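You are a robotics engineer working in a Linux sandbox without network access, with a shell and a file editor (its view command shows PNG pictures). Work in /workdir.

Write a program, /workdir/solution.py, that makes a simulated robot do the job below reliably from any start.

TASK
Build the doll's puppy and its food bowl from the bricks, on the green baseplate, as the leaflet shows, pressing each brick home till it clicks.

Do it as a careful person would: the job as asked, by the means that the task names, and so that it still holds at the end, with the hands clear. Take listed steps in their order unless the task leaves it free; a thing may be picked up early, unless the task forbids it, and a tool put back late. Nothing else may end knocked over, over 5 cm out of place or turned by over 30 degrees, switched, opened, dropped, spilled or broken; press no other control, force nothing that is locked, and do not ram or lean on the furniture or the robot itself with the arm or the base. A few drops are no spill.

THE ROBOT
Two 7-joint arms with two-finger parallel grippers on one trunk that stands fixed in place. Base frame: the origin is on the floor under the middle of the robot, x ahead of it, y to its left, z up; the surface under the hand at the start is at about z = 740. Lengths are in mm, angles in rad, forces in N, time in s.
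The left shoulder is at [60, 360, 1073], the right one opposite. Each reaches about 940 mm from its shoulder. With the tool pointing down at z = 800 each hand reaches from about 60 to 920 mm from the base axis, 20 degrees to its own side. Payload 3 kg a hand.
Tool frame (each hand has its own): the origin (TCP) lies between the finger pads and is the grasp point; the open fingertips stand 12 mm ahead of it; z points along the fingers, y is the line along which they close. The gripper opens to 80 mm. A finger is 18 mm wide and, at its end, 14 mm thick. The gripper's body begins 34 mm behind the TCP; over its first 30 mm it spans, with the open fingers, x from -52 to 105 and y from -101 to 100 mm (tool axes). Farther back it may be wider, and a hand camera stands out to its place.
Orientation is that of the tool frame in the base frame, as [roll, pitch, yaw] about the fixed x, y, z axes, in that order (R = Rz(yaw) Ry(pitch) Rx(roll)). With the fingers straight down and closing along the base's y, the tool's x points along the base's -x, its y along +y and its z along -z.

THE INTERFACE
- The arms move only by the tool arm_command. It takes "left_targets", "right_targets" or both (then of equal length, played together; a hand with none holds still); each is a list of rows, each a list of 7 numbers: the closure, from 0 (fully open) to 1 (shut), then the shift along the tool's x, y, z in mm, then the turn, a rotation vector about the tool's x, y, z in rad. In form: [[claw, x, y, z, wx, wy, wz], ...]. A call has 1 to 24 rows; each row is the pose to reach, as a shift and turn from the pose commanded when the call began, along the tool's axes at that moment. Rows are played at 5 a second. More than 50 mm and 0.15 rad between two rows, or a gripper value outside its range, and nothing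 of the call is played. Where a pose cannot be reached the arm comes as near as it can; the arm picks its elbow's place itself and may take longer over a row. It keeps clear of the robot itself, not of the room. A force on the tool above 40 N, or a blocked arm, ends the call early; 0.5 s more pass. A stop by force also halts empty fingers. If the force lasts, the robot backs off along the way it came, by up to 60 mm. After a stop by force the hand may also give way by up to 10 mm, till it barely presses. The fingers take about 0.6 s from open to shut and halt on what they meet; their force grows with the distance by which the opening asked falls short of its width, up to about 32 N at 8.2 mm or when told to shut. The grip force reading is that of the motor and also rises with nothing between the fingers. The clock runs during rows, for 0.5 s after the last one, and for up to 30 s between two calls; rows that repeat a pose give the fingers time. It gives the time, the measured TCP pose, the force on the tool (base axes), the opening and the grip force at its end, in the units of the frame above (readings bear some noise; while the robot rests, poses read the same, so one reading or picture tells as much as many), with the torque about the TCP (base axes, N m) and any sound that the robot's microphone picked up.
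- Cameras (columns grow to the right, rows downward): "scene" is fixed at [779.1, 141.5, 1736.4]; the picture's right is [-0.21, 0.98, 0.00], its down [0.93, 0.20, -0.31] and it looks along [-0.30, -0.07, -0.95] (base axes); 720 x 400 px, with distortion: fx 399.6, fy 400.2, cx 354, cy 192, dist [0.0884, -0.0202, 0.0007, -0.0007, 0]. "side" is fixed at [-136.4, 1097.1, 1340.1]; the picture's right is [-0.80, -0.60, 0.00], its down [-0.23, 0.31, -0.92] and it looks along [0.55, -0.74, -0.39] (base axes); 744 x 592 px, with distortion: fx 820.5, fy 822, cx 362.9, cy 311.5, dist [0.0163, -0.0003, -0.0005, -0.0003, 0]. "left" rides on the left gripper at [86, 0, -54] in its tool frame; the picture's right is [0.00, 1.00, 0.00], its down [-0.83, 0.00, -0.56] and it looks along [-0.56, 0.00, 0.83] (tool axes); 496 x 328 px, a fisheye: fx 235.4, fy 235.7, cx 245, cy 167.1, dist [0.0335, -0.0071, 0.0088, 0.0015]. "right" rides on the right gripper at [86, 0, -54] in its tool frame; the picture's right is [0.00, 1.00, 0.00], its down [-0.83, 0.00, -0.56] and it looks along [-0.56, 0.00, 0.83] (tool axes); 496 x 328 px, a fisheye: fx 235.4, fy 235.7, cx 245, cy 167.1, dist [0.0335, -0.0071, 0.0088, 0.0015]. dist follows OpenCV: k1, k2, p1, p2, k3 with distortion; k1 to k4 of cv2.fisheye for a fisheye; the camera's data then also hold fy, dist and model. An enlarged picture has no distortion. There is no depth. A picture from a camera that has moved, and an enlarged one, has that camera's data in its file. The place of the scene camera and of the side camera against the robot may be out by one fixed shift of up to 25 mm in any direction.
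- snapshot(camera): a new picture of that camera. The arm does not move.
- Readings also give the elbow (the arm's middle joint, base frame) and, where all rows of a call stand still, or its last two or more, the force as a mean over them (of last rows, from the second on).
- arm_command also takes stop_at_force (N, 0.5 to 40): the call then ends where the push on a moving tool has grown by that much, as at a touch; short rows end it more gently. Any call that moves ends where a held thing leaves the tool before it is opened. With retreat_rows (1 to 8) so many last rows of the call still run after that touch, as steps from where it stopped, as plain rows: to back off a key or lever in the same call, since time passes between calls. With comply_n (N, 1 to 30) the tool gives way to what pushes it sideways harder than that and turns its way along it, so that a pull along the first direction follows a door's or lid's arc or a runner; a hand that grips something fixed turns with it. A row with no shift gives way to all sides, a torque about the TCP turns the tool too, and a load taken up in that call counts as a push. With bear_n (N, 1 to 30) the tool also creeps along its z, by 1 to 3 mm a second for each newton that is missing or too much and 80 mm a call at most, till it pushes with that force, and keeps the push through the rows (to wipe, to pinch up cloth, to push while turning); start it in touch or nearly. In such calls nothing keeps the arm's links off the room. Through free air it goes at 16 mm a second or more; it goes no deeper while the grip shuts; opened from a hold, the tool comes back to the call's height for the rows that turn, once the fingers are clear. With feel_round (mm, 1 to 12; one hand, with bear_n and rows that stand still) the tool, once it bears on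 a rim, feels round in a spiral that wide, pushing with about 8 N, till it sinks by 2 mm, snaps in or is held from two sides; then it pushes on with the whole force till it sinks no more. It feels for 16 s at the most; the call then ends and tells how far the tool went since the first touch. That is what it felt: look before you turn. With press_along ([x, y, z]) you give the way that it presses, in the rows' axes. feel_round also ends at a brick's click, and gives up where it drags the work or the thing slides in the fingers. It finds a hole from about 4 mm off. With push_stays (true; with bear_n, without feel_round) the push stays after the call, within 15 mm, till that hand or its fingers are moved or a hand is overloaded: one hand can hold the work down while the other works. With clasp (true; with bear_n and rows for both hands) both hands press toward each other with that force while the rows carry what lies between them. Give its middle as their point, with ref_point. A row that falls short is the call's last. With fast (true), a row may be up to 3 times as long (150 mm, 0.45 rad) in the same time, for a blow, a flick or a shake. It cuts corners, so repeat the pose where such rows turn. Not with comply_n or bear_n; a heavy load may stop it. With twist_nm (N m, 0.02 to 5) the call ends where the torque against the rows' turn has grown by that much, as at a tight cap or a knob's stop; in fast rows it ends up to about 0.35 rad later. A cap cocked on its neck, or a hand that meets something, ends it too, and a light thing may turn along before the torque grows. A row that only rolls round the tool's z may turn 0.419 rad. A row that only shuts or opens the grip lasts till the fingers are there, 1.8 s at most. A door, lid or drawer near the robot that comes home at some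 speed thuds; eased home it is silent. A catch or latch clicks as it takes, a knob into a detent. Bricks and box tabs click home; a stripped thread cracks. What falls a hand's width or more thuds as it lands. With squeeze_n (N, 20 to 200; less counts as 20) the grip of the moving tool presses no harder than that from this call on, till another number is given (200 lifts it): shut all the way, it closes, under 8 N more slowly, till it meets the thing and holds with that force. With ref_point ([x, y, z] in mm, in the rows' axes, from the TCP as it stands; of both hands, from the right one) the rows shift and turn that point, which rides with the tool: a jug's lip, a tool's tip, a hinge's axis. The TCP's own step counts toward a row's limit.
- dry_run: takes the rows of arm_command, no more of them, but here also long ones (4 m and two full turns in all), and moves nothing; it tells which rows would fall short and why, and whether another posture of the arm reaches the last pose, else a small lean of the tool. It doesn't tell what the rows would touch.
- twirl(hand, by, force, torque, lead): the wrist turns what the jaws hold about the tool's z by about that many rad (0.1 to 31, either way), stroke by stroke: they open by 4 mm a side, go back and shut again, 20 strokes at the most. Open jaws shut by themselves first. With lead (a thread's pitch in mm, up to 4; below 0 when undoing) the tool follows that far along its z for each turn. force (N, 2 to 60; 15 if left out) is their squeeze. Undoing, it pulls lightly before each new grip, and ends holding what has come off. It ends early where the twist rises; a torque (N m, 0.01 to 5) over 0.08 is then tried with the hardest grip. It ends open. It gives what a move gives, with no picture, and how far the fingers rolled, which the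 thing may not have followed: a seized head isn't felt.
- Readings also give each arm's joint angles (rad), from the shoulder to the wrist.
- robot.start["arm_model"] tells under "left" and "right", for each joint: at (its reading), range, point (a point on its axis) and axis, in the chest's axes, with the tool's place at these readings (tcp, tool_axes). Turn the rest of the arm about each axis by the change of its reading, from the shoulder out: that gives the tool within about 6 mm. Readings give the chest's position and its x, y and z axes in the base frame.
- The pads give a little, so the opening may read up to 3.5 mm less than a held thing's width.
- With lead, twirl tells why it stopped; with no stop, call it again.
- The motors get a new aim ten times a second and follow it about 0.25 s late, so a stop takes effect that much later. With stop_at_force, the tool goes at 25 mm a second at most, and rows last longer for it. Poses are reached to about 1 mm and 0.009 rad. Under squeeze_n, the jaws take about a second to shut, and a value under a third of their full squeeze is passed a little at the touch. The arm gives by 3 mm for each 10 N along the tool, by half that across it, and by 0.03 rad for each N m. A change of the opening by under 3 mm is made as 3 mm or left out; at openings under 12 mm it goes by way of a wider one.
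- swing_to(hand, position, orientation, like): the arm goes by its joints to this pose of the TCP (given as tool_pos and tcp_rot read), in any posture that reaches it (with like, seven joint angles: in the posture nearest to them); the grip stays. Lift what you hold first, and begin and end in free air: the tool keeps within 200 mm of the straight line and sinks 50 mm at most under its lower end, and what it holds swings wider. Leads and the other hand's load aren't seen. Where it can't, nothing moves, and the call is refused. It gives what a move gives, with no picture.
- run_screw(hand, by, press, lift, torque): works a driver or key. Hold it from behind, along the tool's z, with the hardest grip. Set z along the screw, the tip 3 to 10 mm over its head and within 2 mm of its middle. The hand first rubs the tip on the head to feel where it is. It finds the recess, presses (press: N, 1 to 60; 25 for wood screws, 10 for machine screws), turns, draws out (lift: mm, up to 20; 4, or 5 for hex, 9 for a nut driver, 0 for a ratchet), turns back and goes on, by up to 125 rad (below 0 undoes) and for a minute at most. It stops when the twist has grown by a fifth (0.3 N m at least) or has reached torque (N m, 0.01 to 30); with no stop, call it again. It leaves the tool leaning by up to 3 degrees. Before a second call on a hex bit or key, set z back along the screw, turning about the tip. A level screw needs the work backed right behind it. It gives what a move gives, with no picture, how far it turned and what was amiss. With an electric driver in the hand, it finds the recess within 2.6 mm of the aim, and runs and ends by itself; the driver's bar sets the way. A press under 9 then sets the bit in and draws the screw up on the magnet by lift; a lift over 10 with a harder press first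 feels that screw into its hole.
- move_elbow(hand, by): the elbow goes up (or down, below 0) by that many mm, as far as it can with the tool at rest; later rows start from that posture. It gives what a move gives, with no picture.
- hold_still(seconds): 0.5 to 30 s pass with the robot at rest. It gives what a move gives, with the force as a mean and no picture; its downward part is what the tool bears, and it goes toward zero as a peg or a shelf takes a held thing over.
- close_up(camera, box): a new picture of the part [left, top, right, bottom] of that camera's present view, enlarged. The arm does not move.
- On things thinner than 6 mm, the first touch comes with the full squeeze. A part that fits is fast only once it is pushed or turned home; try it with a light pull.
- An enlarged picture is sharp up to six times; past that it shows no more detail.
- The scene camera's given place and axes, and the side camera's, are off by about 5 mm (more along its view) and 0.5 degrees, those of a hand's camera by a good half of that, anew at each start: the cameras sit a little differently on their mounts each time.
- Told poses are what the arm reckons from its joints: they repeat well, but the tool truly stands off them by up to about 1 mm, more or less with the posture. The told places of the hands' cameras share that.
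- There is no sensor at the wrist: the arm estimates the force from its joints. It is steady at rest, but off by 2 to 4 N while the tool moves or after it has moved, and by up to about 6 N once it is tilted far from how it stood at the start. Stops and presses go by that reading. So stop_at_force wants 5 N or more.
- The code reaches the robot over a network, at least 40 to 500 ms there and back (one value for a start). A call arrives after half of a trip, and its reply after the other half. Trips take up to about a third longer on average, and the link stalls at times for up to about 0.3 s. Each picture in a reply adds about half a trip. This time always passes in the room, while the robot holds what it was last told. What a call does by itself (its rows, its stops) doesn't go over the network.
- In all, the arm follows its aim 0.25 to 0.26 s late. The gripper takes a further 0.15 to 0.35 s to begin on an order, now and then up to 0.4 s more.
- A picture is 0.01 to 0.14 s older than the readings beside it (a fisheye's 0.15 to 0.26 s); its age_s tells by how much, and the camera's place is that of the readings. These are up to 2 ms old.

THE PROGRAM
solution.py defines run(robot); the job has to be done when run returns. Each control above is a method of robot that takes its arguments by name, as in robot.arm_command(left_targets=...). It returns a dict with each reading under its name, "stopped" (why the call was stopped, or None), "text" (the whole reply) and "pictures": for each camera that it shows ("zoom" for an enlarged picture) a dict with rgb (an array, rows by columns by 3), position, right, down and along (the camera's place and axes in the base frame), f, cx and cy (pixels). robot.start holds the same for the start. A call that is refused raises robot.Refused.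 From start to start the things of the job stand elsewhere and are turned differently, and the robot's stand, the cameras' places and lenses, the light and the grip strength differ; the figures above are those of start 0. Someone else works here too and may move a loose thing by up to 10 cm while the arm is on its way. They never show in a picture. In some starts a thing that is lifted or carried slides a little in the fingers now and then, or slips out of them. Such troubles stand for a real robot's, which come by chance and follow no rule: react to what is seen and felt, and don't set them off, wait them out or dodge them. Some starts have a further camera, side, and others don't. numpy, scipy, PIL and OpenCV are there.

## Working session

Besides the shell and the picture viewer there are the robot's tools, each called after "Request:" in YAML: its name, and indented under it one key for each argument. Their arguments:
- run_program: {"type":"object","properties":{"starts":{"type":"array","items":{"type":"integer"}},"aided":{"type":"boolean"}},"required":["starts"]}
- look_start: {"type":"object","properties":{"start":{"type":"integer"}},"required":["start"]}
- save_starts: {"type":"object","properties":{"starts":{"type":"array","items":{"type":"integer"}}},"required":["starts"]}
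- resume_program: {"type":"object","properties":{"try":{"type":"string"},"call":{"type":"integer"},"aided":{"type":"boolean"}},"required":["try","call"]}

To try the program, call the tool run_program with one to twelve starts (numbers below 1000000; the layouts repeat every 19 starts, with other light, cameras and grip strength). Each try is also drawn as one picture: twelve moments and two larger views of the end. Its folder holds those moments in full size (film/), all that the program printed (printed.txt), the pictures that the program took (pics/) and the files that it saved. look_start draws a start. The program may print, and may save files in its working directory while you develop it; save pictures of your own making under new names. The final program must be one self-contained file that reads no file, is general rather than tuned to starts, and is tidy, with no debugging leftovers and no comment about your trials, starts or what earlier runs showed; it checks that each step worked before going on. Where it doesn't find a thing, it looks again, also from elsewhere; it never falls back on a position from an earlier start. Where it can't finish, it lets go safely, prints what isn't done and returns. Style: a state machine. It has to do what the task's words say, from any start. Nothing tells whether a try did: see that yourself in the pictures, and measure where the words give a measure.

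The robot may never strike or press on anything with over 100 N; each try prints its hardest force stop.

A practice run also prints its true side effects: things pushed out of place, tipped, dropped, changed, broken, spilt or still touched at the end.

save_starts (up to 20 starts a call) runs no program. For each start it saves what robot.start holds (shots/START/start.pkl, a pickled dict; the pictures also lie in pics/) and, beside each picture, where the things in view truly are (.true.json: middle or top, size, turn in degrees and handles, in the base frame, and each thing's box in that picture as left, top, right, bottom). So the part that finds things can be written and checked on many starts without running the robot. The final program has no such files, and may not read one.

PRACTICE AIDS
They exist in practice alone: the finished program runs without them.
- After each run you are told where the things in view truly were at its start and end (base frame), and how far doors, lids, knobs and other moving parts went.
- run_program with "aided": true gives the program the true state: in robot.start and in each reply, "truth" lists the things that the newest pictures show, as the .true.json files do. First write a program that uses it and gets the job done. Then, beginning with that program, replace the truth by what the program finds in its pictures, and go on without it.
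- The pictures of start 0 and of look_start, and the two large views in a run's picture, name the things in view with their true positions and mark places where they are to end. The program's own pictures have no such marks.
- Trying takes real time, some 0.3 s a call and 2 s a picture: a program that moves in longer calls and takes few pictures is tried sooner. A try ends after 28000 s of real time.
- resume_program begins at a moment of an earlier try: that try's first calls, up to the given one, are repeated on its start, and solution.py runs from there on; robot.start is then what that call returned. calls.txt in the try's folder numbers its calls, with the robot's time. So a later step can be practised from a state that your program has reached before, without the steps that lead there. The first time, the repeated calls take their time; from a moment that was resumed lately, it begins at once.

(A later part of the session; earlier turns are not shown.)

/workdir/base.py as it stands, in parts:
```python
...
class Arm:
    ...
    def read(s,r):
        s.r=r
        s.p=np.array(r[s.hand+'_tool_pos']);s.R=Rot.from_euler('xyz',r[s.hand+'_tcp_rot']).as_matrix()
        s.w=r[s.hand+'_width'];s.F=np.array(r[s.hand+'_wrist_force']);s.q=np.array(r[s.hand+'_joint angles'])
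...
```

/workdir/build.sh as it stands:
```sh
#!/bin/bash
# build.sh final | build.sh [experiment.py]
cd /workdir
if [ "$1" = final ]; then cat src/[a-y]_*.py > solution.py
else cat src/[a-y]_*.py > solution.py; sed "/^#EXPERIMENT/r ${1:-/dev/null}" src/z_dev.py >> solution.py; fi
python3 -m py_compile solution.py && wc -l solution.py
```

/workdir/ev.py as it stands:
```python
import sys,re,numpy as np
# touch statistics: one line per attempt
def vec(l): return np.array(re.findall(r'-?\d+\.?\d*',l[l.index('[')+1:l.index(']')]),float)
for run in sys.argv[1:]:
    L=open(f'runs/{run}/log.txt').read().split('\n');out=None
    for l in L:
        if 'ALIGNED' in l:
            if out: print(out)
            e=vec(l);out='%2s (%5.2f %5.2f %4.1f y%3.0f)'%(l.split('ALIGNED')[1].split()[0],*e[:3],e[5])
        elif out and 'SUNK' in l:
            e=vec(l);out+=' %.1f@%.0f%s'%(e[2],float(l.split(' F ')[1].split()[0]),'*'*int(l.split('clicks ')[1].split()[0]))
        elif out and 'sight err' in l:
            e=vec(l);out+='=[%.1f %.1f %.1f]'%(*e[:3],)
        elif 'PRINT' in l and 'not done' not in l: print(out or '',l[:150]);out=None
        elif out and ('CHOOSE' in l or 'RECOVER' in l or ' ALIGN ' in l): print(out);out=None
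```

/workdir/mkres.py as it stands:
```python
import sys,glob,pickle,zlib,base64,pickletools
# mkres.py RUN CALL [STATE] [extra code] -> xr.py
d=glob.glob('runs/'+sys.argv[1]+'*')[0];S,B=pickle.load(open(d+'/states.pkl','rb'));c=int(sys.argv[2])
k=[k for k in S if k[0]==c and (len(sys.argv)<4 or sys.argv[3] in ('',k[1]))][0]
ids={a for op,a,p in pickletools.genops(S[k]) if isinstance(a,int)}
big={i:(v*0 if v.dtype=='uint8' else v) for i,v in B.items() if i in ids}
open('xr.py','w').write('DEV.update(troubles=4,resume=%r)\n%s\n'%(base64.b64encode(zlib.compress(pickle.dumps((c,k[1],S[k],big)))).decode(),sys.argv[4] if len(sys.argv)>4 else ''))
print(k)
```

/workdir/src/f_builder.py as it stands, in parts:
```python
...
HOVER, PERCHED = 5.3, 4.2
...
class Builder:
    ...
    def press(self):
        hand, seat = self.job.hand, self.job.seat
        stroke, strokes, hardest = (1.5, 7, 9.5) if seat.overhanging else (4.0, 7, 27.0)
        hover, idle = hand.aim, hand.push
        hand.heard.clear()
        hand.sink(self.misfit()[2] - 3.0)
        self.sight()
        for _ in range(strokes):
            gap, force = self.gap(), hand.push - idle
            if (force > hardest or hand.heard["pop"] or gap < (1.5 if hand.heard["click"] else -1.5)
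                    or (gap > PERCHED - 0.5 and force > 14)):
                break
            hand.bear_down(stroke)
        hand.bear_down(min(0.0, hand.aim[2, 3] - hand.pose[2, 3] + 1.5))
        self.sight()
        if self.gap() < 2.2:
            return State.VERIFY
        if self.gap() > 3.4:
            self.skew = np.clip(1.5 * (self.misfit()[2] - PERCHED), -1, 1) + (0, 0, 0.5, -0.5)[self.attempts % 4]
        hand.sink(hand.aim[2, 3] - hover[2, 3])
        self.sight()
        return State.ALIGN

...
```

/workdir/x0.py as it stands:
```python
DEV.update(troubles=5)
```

Request:
run_program:
  starts: [0,1,3,4]
  aided: true

```text
start 0: the program ran to its end; ended at 855 s after 634 calls; force stops 0; side effects: none; picture: runs/018_start0/film.png
truly, at the start (base frame, mm): green base plate middle [515.0, -1.0, 745.0], turned -92.0 degrees; white two-by-two brick middle [478.0, -201.0, 752.0], turned -103.0 degrees; white two-by-two brick middle [554.0, 225.0, 752.0], turned -82.0 degrees; orange two-by-two brick middle [575.0, 158.0, 752.0], turned 146.0 degrees; orange two-by-two brick middle [628.0, -25.0, 752.0], turned 45.0 degrees; blue two-by-two brick middle [697.0, 10.0, 752.0], turned 172.0 degrees; yellow two-by-two building tile middle [678.0, -105.0, 743.0], turned 102.0 degrees; white two-by-six building plate middle [660.0, 362.0, 745.0], turned -41.0 degrees; orange two-by-four brick middle [568.0, -157.0, 752.0], turned 1.0 degrees; white two-by-two brick middle [426.0, -96.0, 752.0], turned -166.0 degrees; brown two-by-two building tile middle [531.0, 363.0, 743.0], turned 177.0 degrees; orange two-by-two sloped brick middle [515.0, 283.0, 752.0], turned -138.0 degrees; red two-by-two building plate middle [400.0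, 18.0, 745.0], turned -73.0 degrees; white two-by-three brick middle [708.0, 95.0, 752.0], turned -91.0 degrees; orange two-by-four building plate middle [453.0, 204.0, 745.0], turned -159.0 degrees; black one-by-two building tile middle [712.0, 473.0, 743.0], turned 57.0 degrees
truly, at the end (base frame, mm): green base plate middle [515.0, -3.0, 745.0], turned -92.0 degrees; white two-by-two brick middle [515.0, -19.0, 758.0], turned -2.0 degrees; white two-by-two brick middle [515.0, -19.0, 803.0], turned -92.0 degrees; orange two-by-two brick middle [517.0, 45.0, 777.0], turned -2.0 degrees; orange two-by-two brick middle [515.0, -19.0, 854.0], turned -92.0 degrees; blue two-by-two brick middle [481.0, -66.0, 758.0], turned -2.0 degrees; yellow two-by-two building tile middle [481.0, -66.0, 769.0], turned -92.0 degrees; white two-by-six building plate middle [516.0, 13.0, 790.0], turned -92.0 degrees; orange two-by-four brick middle [516.0, 29.0, 803.0], turned 88.0 degrees; white two-by-two brick middle [517.0, 45.0, 758.0], turned -2.0 degrees; brown two-by-two building tile middle [516.0, 13.0, 814.0], turned 178.0 degrees; orange two-by-two sloped brick middle [517.0, 45.0, 822.0], turned -92.0 degrees; red two-by-two building plate middle [515.0, -19.0, 816.0], turned 178.0 degrees; white two-by-three brick middle [514.0, -27.0, 829.0], turned 88.0 degrees; orange two-by-four building plate middle [515.0, -19.0, 841.0], turned 178.0 degrees; black one-by-two building tile middle [514.0, -43.0, 839.0], turned -2.0 degrees
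720 approach: the left hand was stopped in row 10 (left hand): the held thing left the tool; the commanded pose is now the measured one
built 20 troubles 1 real 1153

start 1: the program ran to its end; ended at 1056 s after 720 calls; force stops 0; side effects: none; picture: runs/018_start1/film.png
truly, at the start (base frame, mm): green base plate middle [701.0, -99.0, 745.0], turned -91.0 degrees; white two-by-two brick middle [799.0, -195.0, 752.0], turned 95.0 degrees; white two-by-two brick middle [713.0, 384.0, 752.0], turned -94.0 degrees; orange two-by-two brick middle [590.0, 120.0, 752.0], turned -29.0 degrees; orange two-by-two brick middle [578.0, -89.0, 752.0], turned -51.0 degrees; blue two-by-two brick middle [615.0, 186.0, 752.0], turned 84.0 degrees; yellow two-by-two building tile middle [669.0, -218.0, 743.0], turned 57.0 degrees; white two-by-six building plate middle [789.0, 23.0, 745.0], turned 87.0 degrees; orange two-by-four brick middle [555.0, -387.0, 752.0], turned -165.0 degrees; white two-by-two brick middle [586.0, -229.0, 752.0], turned 7.0 degrees; brown two-by-two building tile middle [781.0, 309.0, 743.0], turned -21.0 degrees; orange two-by-two sloped brick middle [724.0, 151.0, 752.0], turned 95.0 degrees; red two-by-two building plate middle [503.0, 144.0, 745.0], turned 179.0 degrees; white two-by-three brick middle [712.0, 57.0, 752.0], turned -175.0 degrees; orange two-by-four building plate middle [505.0, -201.0, 745.0], turned 173.0 degrees; black one-by-two building tile middle [640.0, 53.0, 743.0], turned 41.0 degrees
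truly, at the end (base frame, mm): green base plate middle [697.0, -96.0, 745.0], turned -92.0 degrees; white two-by-two brick middle [696.0, -112.0, 758.0], turned -2.0 degrees; white two-by-two brick middle [696.0, -112.0, 803.0], turned 178.0 degrees; orange two-by-two brick middle [696.0, -112.0, 854.0], turned 88.0 degrees; orange two-by-two brick middle [696.0, -112.0, 777.0], turned 88.0 degrees; blue two-by-two brick middle [663.0, -159.0, 758.0], turned -1.0 degrees; yellow two-by-two building tile middle [663.0, -159.0, 769.0], turned 179.0 degrees; white two-by-six building plate middle [697.0, -80.0, 790.0], turned 89.0 degrees; orange two-by-four brick middle [698.0, -64.0, 803.0], turned -91.0 degrees; white two-by-two brick middle [698.0, -48.0, 758.0], turned -92.0 degrees; brown two-by-two building tile middle [697.0, -80.0, 814.0], turned -91.0 degrees; orange two-by-two sloped brick middle [698.0, -48.0, 822.0], turned -92.0 degrees; red two-by-two building plate middle [696.0, -112.0, 816.0], turned 178.0 degrees; white two-by-three brick middle [696.0, -120.0, 829.0], turned -92.0 degrees; orange two-by-four building plate middle [696.0, -112.0, 841.0], turned 178.0 degrees; black one-by-two building tile middle [696.0, -136.0, 840.0], turned 178.0 degrees
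built 20 troubles 0 real 1484

start 3: the program ran to its end; ended at 994 s after 641 calls; force stops 0; side effects: none; picture: runs/018_start3/film.png
truly, at the start (base frame, mm): green base plate middle [561.0, 52.0, 745.0], turned -89.0 degrees; white two-by-two brick middle [616.0, -234.0, 752.0], turned 124.0 degrees; white two-by-two brick middle [600.0, 182.0, 752.0], turned 162.0 degrees; orange two-by-two brick middle [522.0, 326.0, 752.0], turned -83.0 degrees; orange two-by-two brick middle [467.0, -295.0, 752.0], turned 120.0 degrees; blue two-by-two brick middle [411.0, 144.0, 752.0], turned 130.0 degrees; yellow two-by-two building tile middle [393.0, 79.0, 743.0], turned 33.0 degrees; white two-by-six building plate middle [590.0, 416.0, 745.0], turned 50.0 degrees; orange two-by-four brick middle [466.0, -165.0, 752.0], turned 170.0 degrees; white two-by-two brick middle [428.0, -25.0, 752.0], turned 88.0 degrees; brown two-by-two building tile middle [537.0, 209.0, 743.0], turned -69.0 degrees; orange two-by-two sloped brick middle [402.0, 260.0, 752.0], turned 163.0 degrees; red two-by-two building plate middle [456.0, -239.0, 745.0], turned -92.0 degrees; white two-by-three brick middle [364.0, 404.0, 752.0], turned -78.0 degrees; orange two-by-four building plate middle [654.0, -117.0, 745.0], turned -95.0 degrees; black one-by-two building tile middle [474.0, 254.0, 743.0], turned -171.0 degrees
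truly, at the end (base frame, mm): green base plate middle [558.0, 56.0, 745.0], turned -88.0 degrees; white two-by-two brick middle [557.0, 72.0, 758.0], turned -178.0 degrees; white two-by-two brick middle [557.0, 71.0, 803.0], turned -178.0 degrees; orange two-by-two brick middle [557.0, 72.0, 777.0], turned 2.0 degrees; orange two-by-two brick middle [558.0, 72.0, 854.0], turned -178.0 degrees; blue two-by-two brick middle [588.0, 120.0, 758.0], turned -178.0 degrees; yellow two-by-two building tile middle [588.0, 120.0, 769.0], turned 92.0 degrees; white two-by-six building plate middle [558.0, 40.0, 790.0], turned -88.0 degrees; orange two-by-four brick middle [559.0, 24.0, 803.0], turned -88.0 degrees; white two-by-two brick middle [559.0, 8.0, 758.0], turned -178.0 degrees; brown two-by-two building tile middle [558.0, 39.0, 814.0], turned -88.0 degrees; orange two-by-two sloped brick middle [559.0, 7.0, 822.0], turned 92.0 degrees; red two-by-two building plate middle [557.0, 72.0, 816.0], turned -88.0 degrees; white two-by-three brick middle [557.0, 80.0, 829.0], turned -88.0 degrees; orange two-by-four building plate middle [558.0, 72.0, 867.0], turned 2.0 degrees; black one-by-two building tile middle [557.0, 96.0, 839.0], turned -179.0 degrees
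built 20 troubles 0 real 1330

start 4: the program ran to its end; ended at 968 s after 680 calls; force stops 0; side effects: none; picture: runs/018_start4/film.png
truly, at the start (base frame, mm): green base plate middle [664.0, -47.0, 745.0], turned -92.0 degrees; white two-by-two brick middle [528.0, -53.0, 752.0], turned -128.0 degrees; white two-by-two brick middle [567.0, 64.0, 752.0], turned 70.0 degrees; orange two-by-two brick middle [511.0, 23.0, 752.0], turned 180.0 degrees; orange two-by-two brick middle [686.0, -239.0, 752.0], turned -129.0 degrees; blue two-by-two brick middle [520.0, 220.0, 752.0], turned 164.0 degrees; yellow two-by-two building tile middle [752.0, -297.0, 743.0], turned 8.0 degrees; white two-by-six building plate middle [766.0, 362.0, 745.0], turned -158.0 degrees; orange two-by-four brick middle [582.0, -232.0, 752.0], turned -143.0 degrees; white two-by-two brick middle [536.0, -125.0, 752.0], turned -171.0 degrees; brown two-by-two building tile middle [854.0, 290.0, 743.0], turned 153.0 degrees; orange two-by-two sloped brick middle [606.0, 210.0, 752.0], turned -150.0 degrees; red two-by-two building plate middle [615.0, -371.0, 745.0], turned 129.0 degrees; white two-by-three brick middle [642.0, 273.0, 752.0], turned -30.0 degrees; orange two-by-four building plate middle [773.0, -72.0, 745.0], turned 7.0 degrees; black one-by-two building tile middle [510.0, 100.0, 743.0], turned -120.0 degrees
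truly, at the end (base frame, mm): green base plate middle [663.0, -46.0, 745.0], turned -92.0 degrees; white two-by-two brick middle [662.0, -62.0, 758.0], turned -2.0 degrees; white two-by-two brick middle [662.0, -62.0, 803.0], turned -2.0 degrees; orange two-by-two brick middle [662.0, -62.0, 777.0], turned 88.0 degrees; orange two-by-two brick middle [662.0, -62.0, 854.0], turned -2.0 degrees; blue two-by-two brick middle [628.0, -108.0, 758.0], turned -92.0 degrees; yellow two-by-two building tile middle [628.0, -108.0, 769.0], turned 178.0 degrees; white two-by-six building plate middle [663.0, -30.0, 790.0], turned 88.0 degrees; orange two-by-four brick middle [664.0, -14.0, 803.0], turned -92.0 degrees; white two-by-two brick middle [665.0, 2.0, 758.0], turned 88.0 degrees; brown two-by-two building tile middle [663.0, -30.0, 814.0], turned 88.0 degrees; orange two-by-two sloped brick middle [665.0, 2.0, 822.0], turned -92.0 degrees; red two-by-two building plate middle [662.0, -62.0, 816.0], turned 178.0 degrees; white two-by-three brick middle [662.0, -70.0, 828.0], turned -92.0 degrees; orange two-by-four building plate middle [662.0, -62.0, 867.0], turned -2.0 degrees; black one-by-two building tile middle [661.0, -86.0, 839.0], turned 178.0 degrees
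built 20 troubles 0 real 1348
```

```bash
cd /workdir; cp -r src src_018; for s in 0 1 3 4; do echo == $s; python3 ev.py 018_start$s | cut -c1-170; grep -c . runs/018_start$s/log.txt; grep "SLID\|POP\|thud" runs/018_start$s/log.txt | cut -c1-200; done
```

```text
== 0
 0 (-0.03 -0.35  5.5 y  0) 3.2@-2=[0.0 0.0 3.4] 3.0@6 0.1@9* 0.1@3*=[-0.0 -0.0 0.0]
 1 ( 0.11 -0.15  5.7 y -2) 3.4@-0=[0.1 0.1 3.4] 2.7@8 -0.0@11* -0.0@4*=[0.0 0.1 0.1]
 2 (-0.00  0.14  5.6 y -5) 3.7@3=[-0.1 0.1 3.5] 3.0@10 -0.1@13* -0.1@6*=[-0.1 0.1 0.1]
 3 ( 0.13  0.09  5.5 y  2) 3.3@-1=[-0.4 0.1 3.3] 2.6@7 -0.3@9* -0.2@4*=[-0.5 0.1 -0.1]
 4 ( 0.07 -0.21  5.2 y  3) 3.5@4=[-0.0 -0.1 3.3] 2.9@11 0.1@14* -0.1@6*=[-0.0 0.0 0.2]
 5 (-0.06 -0.11  5.5 y  3) 3.6@2=[0.1 0.0 3.5] 2.1@10 0.2@13* 0.2@3*=[0.2 0.0 0.3]
 6 (-0.26 -0.14  5.0 y  2) 4.0@2=[0.3 0.0 4.1] 3.5@10 3.0@19 0.2@22* 0.2@6*=[0.3 0.0 0.3]
 7 (-0.21  0.13  5.2 y  2) 3.7@-1=[-0.3 0.1 3.8] 3.4@6 3.0@15 0.3@17* 0.3@0*=[-0.4 0.1 0.1]
 8 (-0.13 -0.05  5.1 y  3) 3.9@1=[0.3 0.1 3.8] 2.9@9 0.1@11* 0.1@5*=[0.3 0.1 0.3]
 9 (-0.14  0.03  4.9 y  1) 3.7@2=[-0.2 0.2 3.9] 3.0@9 0.1@11* 0.1@7*=[-0.3 0.2 0.2]
10 ( 0.15  0.32  5.9 y -2) 4.6@6=[0.2 0.4 4.7] 4.5@14 0.4@12* 0.4@5*=[0.9 0.1 0.5]
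11 ( 0.06 -0.32  4.7 y -0) 3.8@1=[-0.2 -0.5 3.9] 2.8@7 -0.3@11* -0.3@3*=[-0.1 0.1 -0.3]
12 ( 0.04  0.04  4.8 y -0) 3.3@2=[0.3 -0.2 3.7] 2.9@10 0.2@12* 0.2@7*=[0.3 -0.1 0.1]
13 (-0.16 -0.10  5.0 y  1) 3.9@2=[-0.0 0.1 4.1] 3.5@10 0.3@12* 0.4@7*=[0.4 0.0 0.1]
14 (-0.17  0.24  5.7 y -5) 3.6@2=[0.0 -0.1 3.5] 3.0@5 2.6@6 0.4@7* 0.4@6*=[-3.3 -0.1 -2.0]
15 (-0.07  0.03  5.6 y -4) 3.5@-0=[0.5 0.1 3.5] 2.5@8 0.1@11* 0.1@3*=[0.7 0.1 0.1]
16 (-0.76  0.70  4.7 y -0) 3.5@2=[-0.1 -0.0 3.3] 2.6@4 1.3@5 -0.2@5* -0.2@4*=[-0.1 -0.1 0.0]
  720.0 PRINT approach: the left hand was stopped in row 10 (left hand): the held thing left the tool; the commanded pose is now the measured one
17 (-0.10 -0.08  5.3 y -4) 4.0@-0=[0.2 0.1 3.7] 2.8@3 2.3@5 1.6@5 -0.1@6* -0.1@3*=[0.3 -0.0 0.1]
18 ( 0.15  0.01  5.5 y -2) 3.8@0=[0.2 -0.1 3.8] 3.2@8 2.7@17 0.0@18* 0.1@2*=[0.2 0.1 0.0]
19 ( 0.29 -0.16  6.1 y -3) 3.5@2=[0.2 -0.0 3.6] 2.7@9 0.6@11* 0.7@3*=[0.1 0.0 0.2]
824
 594.1    SLID [-0.87  0.08  0.25 -0.28 13.53  0.33] w 31.0 pic 174:0.59 174:0.70
 610.7    SLID [ -2.72   0.05   2.25  -0.11 -49.7    0.09] w 31.0 pic 176:0.49 176:0.62
 720.0    cmd l 24  [472.3, 422.5, 879.2] F [-1.4, 3.8, 0.4] w 0.0 heard: thud stopped in row 10 (left hand): the held thing left the tool; the commanded pose is now the measured one
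== 1
 0 (-1.03  0.27  5.8 y  1) 4.5@4=[-1.2 0.2 4.4] 4.3@10 4.3@18 4.4@5=[-1.3 0.1 4.4] 5.2@1=[-0.8 0.4 5.3]
 0 ( 0.57 -0.15  5.6 y  1) 3.7@3=[0.2 -0.1 3.6] 2.7@9 0.3@11 0.3@17* 0.1@4*=[0.1 -0.1 0.2]
 1 ( 0.24 -0.06  6.4 y -1) 3.4@3=[0.1 -0.0 3.4] 3.1@9 0.2@12* 0.2@6*=[-0.0 0.0 0.1]
 2 ( 0.18  0.05  5.5 y -3) 3.8@3=[0.4 0.2 3.8] 3.8@10 3.7@18 3.7@25 3.7@32 3.7@5=[0.6 0.3 3.7] 5.1@-0=[-0.3 -0.0 5.1]
 2 (-0.23  0.10  5.2 y  2) 3.8@1=[0.5 0.3 3.9] 3.7@7 3.7@15 3.7@22 3.6@29 3.7@4=[0.4 0.4 3.6] 5.8@0=[-0.6 0.0 5.6]
 2 ( 0.07 -0.37  6.1 y  3) 2.9@3=[-0.8 -0.1 3.0] 2.5@9 0.0@11 -0.4@17* -0.4@4*=[-0.7 -0.1 -0.5]
 3 (-0.07 -0.32  4.4 y -0) 3.7@1=[-0.2 -0.0 3.6] 2.8@8 -0.0@9* -0.0@4*=[-0.1 -0.0 0.2]
 4 ( 0.26 -0.03  5.5 y  2) 3.5@1=[0.4 -0.0 3.6] 2.8@8 0.4@9* 0.4@4*=[0.3 0.1 0.2]
 5 (-0.00 -0.22  5.4 y  0) 3.8@4=[-0.1 0.0 3.5] 2.5@11 0.3@14* 0.3@4*=[-0.1 -0.0 0.2]
 6 (-0.00  0.04  5.5 y  5) 3.6@3=[-0.2 -0.0 3.4] 3.1@9 2.9@16 0.1@18 -0.3@25* -0.2@5*=[-0.2 0.1 -0.1]
 7 (-0.32 -0.08  5.4 y  5) 3.5@3=[-0.0 0.1 3.6] 3.2@10 2.8@15 -0.0@17* -0.0@4*=[-0.1 0.1 -0.0]
 8 ( 0.44  0.63  4.8 y  2) 4.0@-1=[-0.3 -0.0 3.9] 3.1@5 2.6@9 -0.1@12* -0.1@2*=[-0.4 -0.0 0.0]
 9 ( 0.32 -0.09  6.0 y  1) 4.2@3=[0.7 -0.1 4.0] 3.5@9 0.7@10* 0.7@4*=[0.7 -0.0 0.7]
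10 (-0.46  0.44  5.3 y -1) 3.7@4=[-0.5 0.7 3.8] 3.7@11 3.7@17 3.7@5=[-0.5 0.7 3.7] 5.4@1=[-0.4 0.1 5.4]
10 (-1.08  0.69  5.5 y  2) 3.5@3=[-0.4 -0.0 3.4] 2.7@10 0.6@13 -0.4@16* -0.2@5*=[-0.6 0.0 -0.4]
11 (-0.66  0.07  6.0 y -1) 3.1@1=[0.4 0.1 3.1] 2.9@5 0.0@9 -0.3@14* -0.3@3*=[0.2 0.1 -0.1]
12 ( 0.37 -0.32  5.0 y -1) 3.7@0=[0.5 -0.3 3.6] 3.1@6 0.1@8 0.1@13* 0.1@2*=[0.5 -0.4 0.2]
13 (-0.07 -0.09  5.2 y  3) 3.2@3=[-0.6 -0.0 3.2] 2.6@10 -0.5@11* -0.5@7*=[-0.7 0.0 -0.4]
14 ( 0.16 -0.15  5.8 y  5) 3.2@3=[-0.2 0.1 3.1] 2.9@6 0.8@6 0.3@6 -0.4@7* -0.3@4*=[0.1 0.1 0.0]
15 (-0.19  0.30  6.1 y -3) 3.9@3=[0.4 0.0 3.6] 2.8@9 0.0@12* 0.0@4*=[0.4 -0.0 0.1]
16 ( 0.09 -0.12  5.6 y  4) 3.7@-1=[0.4 -0.2 3.5] 3.0@1 2.6@2 2.4@4 0.1@3 -0.3@5* -0.2@2*=[0.3 -0.1 0.1]
17 (-0.57 -0.78  5.1 y  1) 4.0@-2=[0.0 0.1 4.1] 3.1@1 2.7@3 1.9@3 0.1@3* 0.1@2*=[0.2 0.0 0.1]
18 ( 0.24 -0.08  5.3 y  1) 3.5@2=[0.2 -0.2 3.5] 3.1@8 2.8@16 2.4@21 -0.1@26* 0.1@6*=[0.0 -0.1 0.0]
19 ( 0.21  0.08  5.1 y  1) 4.1@4=[0.3 0.0 3.9] 3.1@10 0.4@12* 0.4@7*=[0.2 -0.0 0.3]
959
== 3
 0 ( 0.31  0.31  5.0 y  1) 3.5@2=[-0.2 0.1 3.5] 2.8@9 0.0@11* 0.0@4*=[-0.3 0.1 0.1]
 1 (-0.29 -0.05  4.9 y -1) 3.0@1=[-0.3 -0.0 3.1] 2.7@8 -0.1@8* -0.1@4*=[-0.4 0.0 -0.1]
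 2 (-0.07  0.20  5.0 y -3) 3.8@1=[0.3 0.0 3.6] 3.2@7 0.2@9* 0.3@3*=[0.2 0.0 0.3]
 3 (-0.21 -0.41  5.4 y -1) 3.0@1=[-0.3 0.1 3.4] 2.9@8 -0.0@10* -0.0@4*=[-0.4 0.1 0.0]
 4 ( 0.22  0.32  4.8 y -5) 3.8@0=[0.0 -0.1 3.8] 2.7@7 0.1@8* -0.1@2*=[-0.1 -0.1 0.1]
 5 ( 0.04 -0.08  5.6 y  1) 3.5@-1=[-0.1 0.1 3.5] 2.7@7 -0.1@9* -0.1@3*=[-0.2 0.1 -0.1]
 6 (-0.10 -0.16  5.4 y -0) 4.4@3=[0.5 0.0 4.0] 3.4@11 3.0@19 0.0@20* 0.1@5*=[0.5 -0.0 0.4]
 7 ( 0.04 -0.40  5.1 y -0) 4.3@2=[-0.7 -0.6 4.2] 3.1@10 2.4@18 0.3@20 0.0@28* 0.1@4*=[-0.5 0.2 -0.1]
 8 (-0.13  0.69  5.0 y -4) 3.5@-0=[-0.3 0.0 3.4] 2.5@8 -0.2@8* -0.2@3*=[-0.4 0.0 -0.2]
 9 ( 0.06  0.17  5.3 y  5) 3.6@1=[-0.0 0.1 3.7] 3.0@8 0.5@10* 0.5@2*=[-0.1 0.0 0.0]
10 (-0.12 -0.44  5.0 y -1) 3.8@1=[-0.1 -0.2 3.7] 2.7@6 0.2@10 -0.3@17* -0.2@4*=[0.2 -0.1 -0.2]
11 ( 0.54  0.49  5.2 y -2) 3.8@-0=[0.0 -0.0 4.2] 3.1@7 0.5@8* 0.1@2*=[-0.1 -0.2 0.2]
12 ( 0.01  0.02  5.0 y -1) 3.8@-1=[0.5 0.3 3.5] 3.0@6 0.3@8* 0.3@1*=[0.6 0.3 0.3]
13 (-0.17  0.12  5.2 y  1) 3.8@2=[0.2 -0.1 3.6] 3.0@9 -0.1@11* 0.1@5*=[0.5 -0.2 0.1]
14 (-0.06  0.11  5.2 y -3) 4.2@1=[0.3 0.0 4.1] 2.9@2 2.7@4 1.5@5 -0.3@4* -0.3@4*=[-0.4 0.1 -0.2]
15 (-0.01  0.12  5.5 y -1) 3.3@1=[-0.1 -0.1 3.3] 2.8@8 -0.0@9* -0.0@4*=[-0.1 -0.1 -0.2]
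16 (-0.00 -0.63  4.8 y  3) 3.5@-1=[0.1 0.0 3.8] 3.4@2 2.9@4 1.6@5 -0.1@5* -0.1@4*=[0.3 0.0 0.2]
17 (-0.76  0.39  5.2 y  3) 2.9@-0=[-0.5 0.1 2.8] 2.6@2 0.5@3 -0.1@4 -0.3@6* -0.3@5*=[-0.4 0.1 -0.3]
18 (-0.08  0.09  5.3 y -1) 4.0@2=[0.3 -0.1 3.9] 3.0@9 2.6@16 -0.3@19 -0.8@26* -0.6@5*=[-0.0 0.0 -0.2]
19 ( 0.20 -0.20  5.2 y  0) 3.5@1=[0.2 0.0 3.4] 2.9@8 0.2@9* 0.2@4*=[0.3 0.1 0.3]
835
== 4
 0 ( 0.26 -0.23  5.4 y -4) 3.7@-2=[0.2 -0.5 3.8] 2.9@6 0.8@10 0.2@15* 0.0@4*=[-0.3 0.0 -0.1]
 1 ( 0.15 -0.10  5.0 y -5) 3.5@1=[-0.1 -0.0 3.4] 2.9@7 0.2@10* -0.1@2*=[-0.1 -0.1 0.0]
 2 (-0.05 -0.19  5.8 y -2) 3.4@1=[-0.3 -0.0 3.4] 3.0@6 0.1@10* 0.1@5*=[-0.3 -0.0 -0.1]
 3 ( 0.20 -0.01  5.4 y  0) 4.0@6=[0.3 -0.1 4.0] 3.9@12 3.7@19 3.5@26 -1.7@21* -1.7@7*=[0.1 -0.1 0.1]
 4 (-0.05 -0.23  5.3 y -1) 3.1@3=[0.2 0.0 3.4] 3.1@9 0.8@12 0.3@17* 0.3@5*=[-0.1 0.1 0.2]
 5 (-0.02 -0.38  5.1 y  5) 3.9@2=[-0.1 0.1 3.7] 2.7@9 0.0@12* 0.1@4*=[-0.0 -0.0 0.2]
 6 (-0.19  0.17  5.4 y -2) 3.4@3=[0.1 0.2 3.5] 3.2@10 3.0@17 2.6@21 -0.1@23* 0.0@6*=[-0.1 0.1 -0.1]
 7 ( 0.31  0.02  6.2 y  2) 4.0@2=[0.7 0.2 4.0] 4.0@10 3.9@18 3.9@25 2.9@31 3.0@4=[0.6 0.3 3.4] 6.4@-2=[1.0 0.1 6.5]
 7 (-0.32  0.20  5.4 y -4) 3.0@-1=[-0.5 0.1 3.3] 2.8@4 2.4@11 -0.0@16 -0.1@22 -0.7@29* -0.6@3*=[-0.5 0.1 -0.2]
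 8 ( 0.56 -0.01  5.0 y  1) 3.7@3=[0.4 0.0 3.6] 3.3@8 0.2@11* 0.2@5*=[0.3 0.0 0.3]
 9 ( 0.15 -0.19  5.7 y  4) 3.8@4=[-0.2 0.1 3.6] 3.1@10 0.2@12* 0.2@6*=[-0.2 0.1 0.1]
10 ( 0.58 -0.42  5.2 y -2) 4.2@2=[0.7 -0.3 4.1] 3.9@8 -0.1@10* -0.0@3*=[-0.1 0.0 -0.0]
11 (-0.44  0.70  5.3 y -1) 2.9@2=[-0.3 0.1 2.9] 2.3@9 -0.2@11 -0.7@16* -0.7@7*=[-0.5 0.0 -0.5]
12 ( 1.16  0.17  6.0 y  0) 4.0@4=[0.6 0.1 3.9] 3.6@9 0.6@13* 0.7@4*=[0.8 0.1 0.7]
13 (-0.30 -0.12  5.2 y  1) 3.5@4=[0.1 0.1 3.6] 3.2@10 0.1@12* 0.2@6*=[0.2 -0.0 0.1]
14 ( 0.25  0.70  5.2 y -1) 3.4@3=[-0.1 -0.0 3.4] 3.0@6 2.3@7 1.5@8 0.3@7 -0.2@11* -0.2@6*=[0.2 -0.0 0.1]
15 (-0.20 -0.02  5.1 y -1) 4.0@2=[0.4 -0.3 3.9] 3.2@9 -0.1@10* -0.1@5*=[0.5 -0.2 0.2]
16 (-0.77  0.19  5.5 y  1) 3.4@1=[-0.5 0.0 3.2] 2.4@4 2.3@5 -0.4@4* -0.4@4*=[-0.5 -0.1 -0.2]
17 (-0.98 -0.42  5.6 y -3) 3.4@2=[-0.3 -0.3 3.5] 2.4@3 2.5@5 0.3@6 -0.5@7* -0.5@6*=[0.0 0.1 -0.1]
18 (-0.18 -0.18  5.3 y  0) 3.7@2=[0.4 -0.1 3.7] 3.3@8 3.0@16 -0.1@18* -0.0@5*=[0.4 -0.1 0.2]
19 ( 0.11  0.29  5.6 y -2) 3.9@3=[0.3 0.1 3.7] 2.8@10 0.2@13* 0.2@6*=[0.3 0.1 0.2]
866
 237.3    SLID [ 0.46  0.06 -1.89  0.63 -1.13 -0.49] w 31.3 pic 90:0.26 90:0.71
 442.6    SLID [-0.   -0.04 -1.39 -2.98 14.17 -1.76] w 31.3 pic 133:0.35 133:0.80
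```

View /workdir/runs/018_start0/film.png

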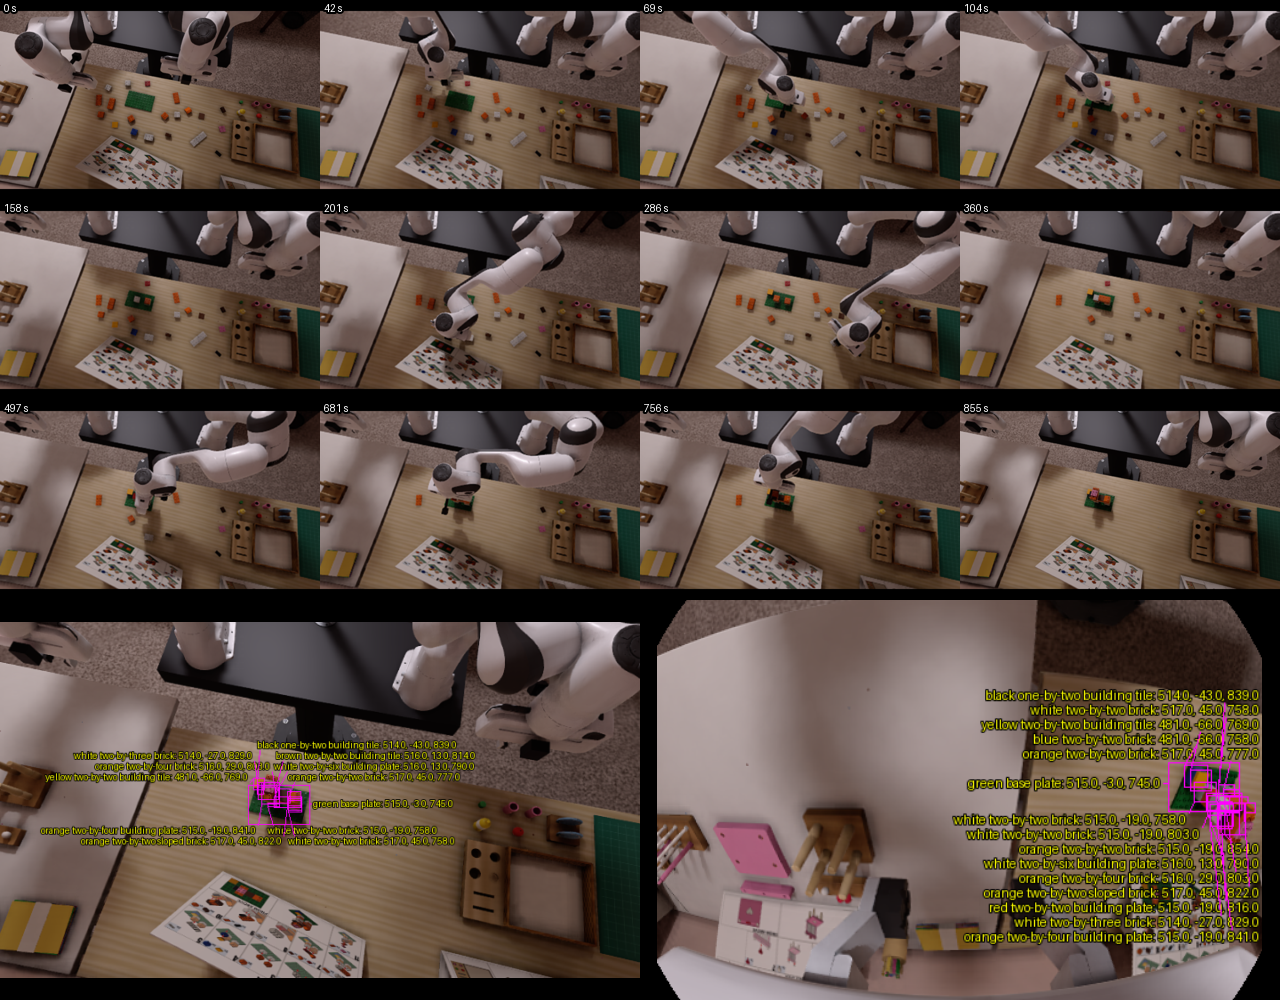

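```bash
cd /workdir
python3 - <<'E'
s=open('src/f_builder.py').read()
def sub(a,b):
    global s
    assert s.count(a)==1,(a,s.count(a)); s=s.replace(a,b)
sub('''        for _ in range(strokes):
            gap, force = self.gap(), hand.push - idle
            if (force > hardest or hand.heard["pop"] or gap < (1.5 if hand.heard["click"] else -1.5)
                    or (gap > PERCHED - 0.5 and force > 14)):
                break
''','''        touch = self.gap()
        for _ in range(strokes):
            gap, force = self.gap(), hand.push - idle
            perched = gap > max(3.0, touch - 0.3)
            if force > min(hardest, 14 if perched else hardest) or hand.heard["pop"]:
                break
            if gap < (1.5 if hand.heard["click"] else -1.5):
                break
''')
sub("        if self.gap() > 3.4:\n","        if perched:\n")
open('src/f_builder.py','w').write(s)
E
./build.sh x0.py; grep -n -A22 "held thing left" runs/018_start0/log.txt | cut -c1-190 | head -40; grep "JOB" runs/018_start0/log.txt | tail -5 | cut -c1-150
```

```text
1623 solution.py
692: 720.0    cmd l 24  [472.3, 422.5, 879.2] F [-1.4, 3.8, 0.4] w 0.0 heard: thud stopped in row 10 (left hand): the held thing left the tool; the commanded pose is now the measured one
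693: 720.0 PRINT approach: the left hand was stopped in row 10 (left hand): the held thing left the tool; the commanded pose is now the measured one
694- 720.0 RECOVER (real 939 call 535)
695- 722.8    cmd l 1  [472.1, 422.6, 879.5] F [-1.3, 3.5, 0.4] w 46.5
696- 723.9    cmd l 2  [471.7, 421.9, 914.3] F [0.4, 3.3, -0.2] w 46.5
697- 727.4    cmd l 14  [431.6, 312.2, 1060.0] F [-0.7, 1.3, -2.0] w 46.5
698- 727.4    stock [514.4 -3.4 740.0 | -91.3] missing [] 3
699- 727.4 CHOOSE (real 949 call 543)
700- 727.4    JOB left brown 1x2 brick [470.7 435.2 758.5 | -81.4] seat 17 spot False cost 46 grip 4 w 32 open 47 slack 127
701- 727.4 FETCH (real 949 call 543)
702- 734.0    cmd l 20  [470.5, 435.1, 796.0] F [-0.4, 3.0, 1.1] w 46.5
703- 734.0    seen pic 204 brown 1x2 brick 0.84 [471.9 437.4 740.0 | 8.3] expected [470.2 438.7 740.0 | 8.6]
704- 735.6    cmd l 2  [471.6, 433.8, 782.9] F [-1.1, 3.0, 2.3] w 46.5
705- 737.5    cmd l 2 {'stop_at_force': 10} [472.4, 433.6, 758.6] F [-0.9, 1.8, 1.8] w 46.5
706- 739.7    cmd l 1  [472.4, 433.6, 758.6] F [-0.9, 1.9, 1.8] w 31.0
707- 739.7    TAKEN [ 0.72  0.   -0.55  0.   -5.02  0.  ] z 0.66
708- 739.7 APPROACH (real 962 call 549)
709- 744.8    cmd l 22  [483.8, -18.8, 897.2] F [-0.7, 2.9, -0.6] w 31.0
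710- 744.8    sight err [-0.69 -0.24 36.85 -0.01  2.6   3.43] held [ 0.1   0.42  0.83 -3.26 -0.35 -0.35] gap 37.5 seat [ 0.22 -1.52  0.29  3.34 -1.93 -3.05] pic 206:0.67 207:0.80 207:0.76
711- 744.8 ALIGN (real 973 call 552)
712- 747.1    cmd l 3 {'stop_at_force': 8} [482.5, -18.4, 885.4] F [-0.8, 2.4, -0.2] w 31.0
713- 747.1    sight err [-3.3  -0.15 24.84 -0.9   2.09 -3.4 ] held [ 0.08  0.41  0.82 -3.45 -0.78 -0.46] gap 28.0 seat [-0.03 -0.23  0.5   2.64 -1.48 -2.33] pic 208:0.81 208:0.77
714- 749.0    cmd l 3 {'stop_at_force': 8} [484.1, -17.5, 870.5] F [-0.5, 3.4, 0.9] w 31.0
715- 749.0    sight err [-1.35  0.47  9.51 -2.97 -3.37 -2.03] held [ 0.1   0.61  0.79  1.63 -0.81 -0.6 ] gap 10.5 seat [-0.34 -0.41  0.89  2.26  0.57 -3.84] pic 209:0.62 209:0.80
 657.7    JOB left brown 1x2 brick [670.5 199.6 758.5 | -8.6] seat 16 spot False cost 49 grip 4 w 32 open 47 slack 165
 699.4    JOB left brown 1x2 brick [467.4 480.1 758.5 | 122.2] seat 17 spot False cost 75 grip 4 w 32 open 47 slack 17
 727.4    JOB left brown 1x2 brick [470.7 435.2 758.5 | -81.4] seat 17 spot False cost 46 grip 4 w 32 open 47 slack 127
 763.6    JOB right orange 2x4 plate [558.3 -235.2 753.7 | 14.6] seat 18 spot False cost 40 grip 0 w 32 open 47 slack 220
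 801.9    JOB left pink 2x2 plate [577.6 484.3 753.7 | -68.7] seat 19 spot False cost 49 grip 0 w 32 open 47 slack 238
```

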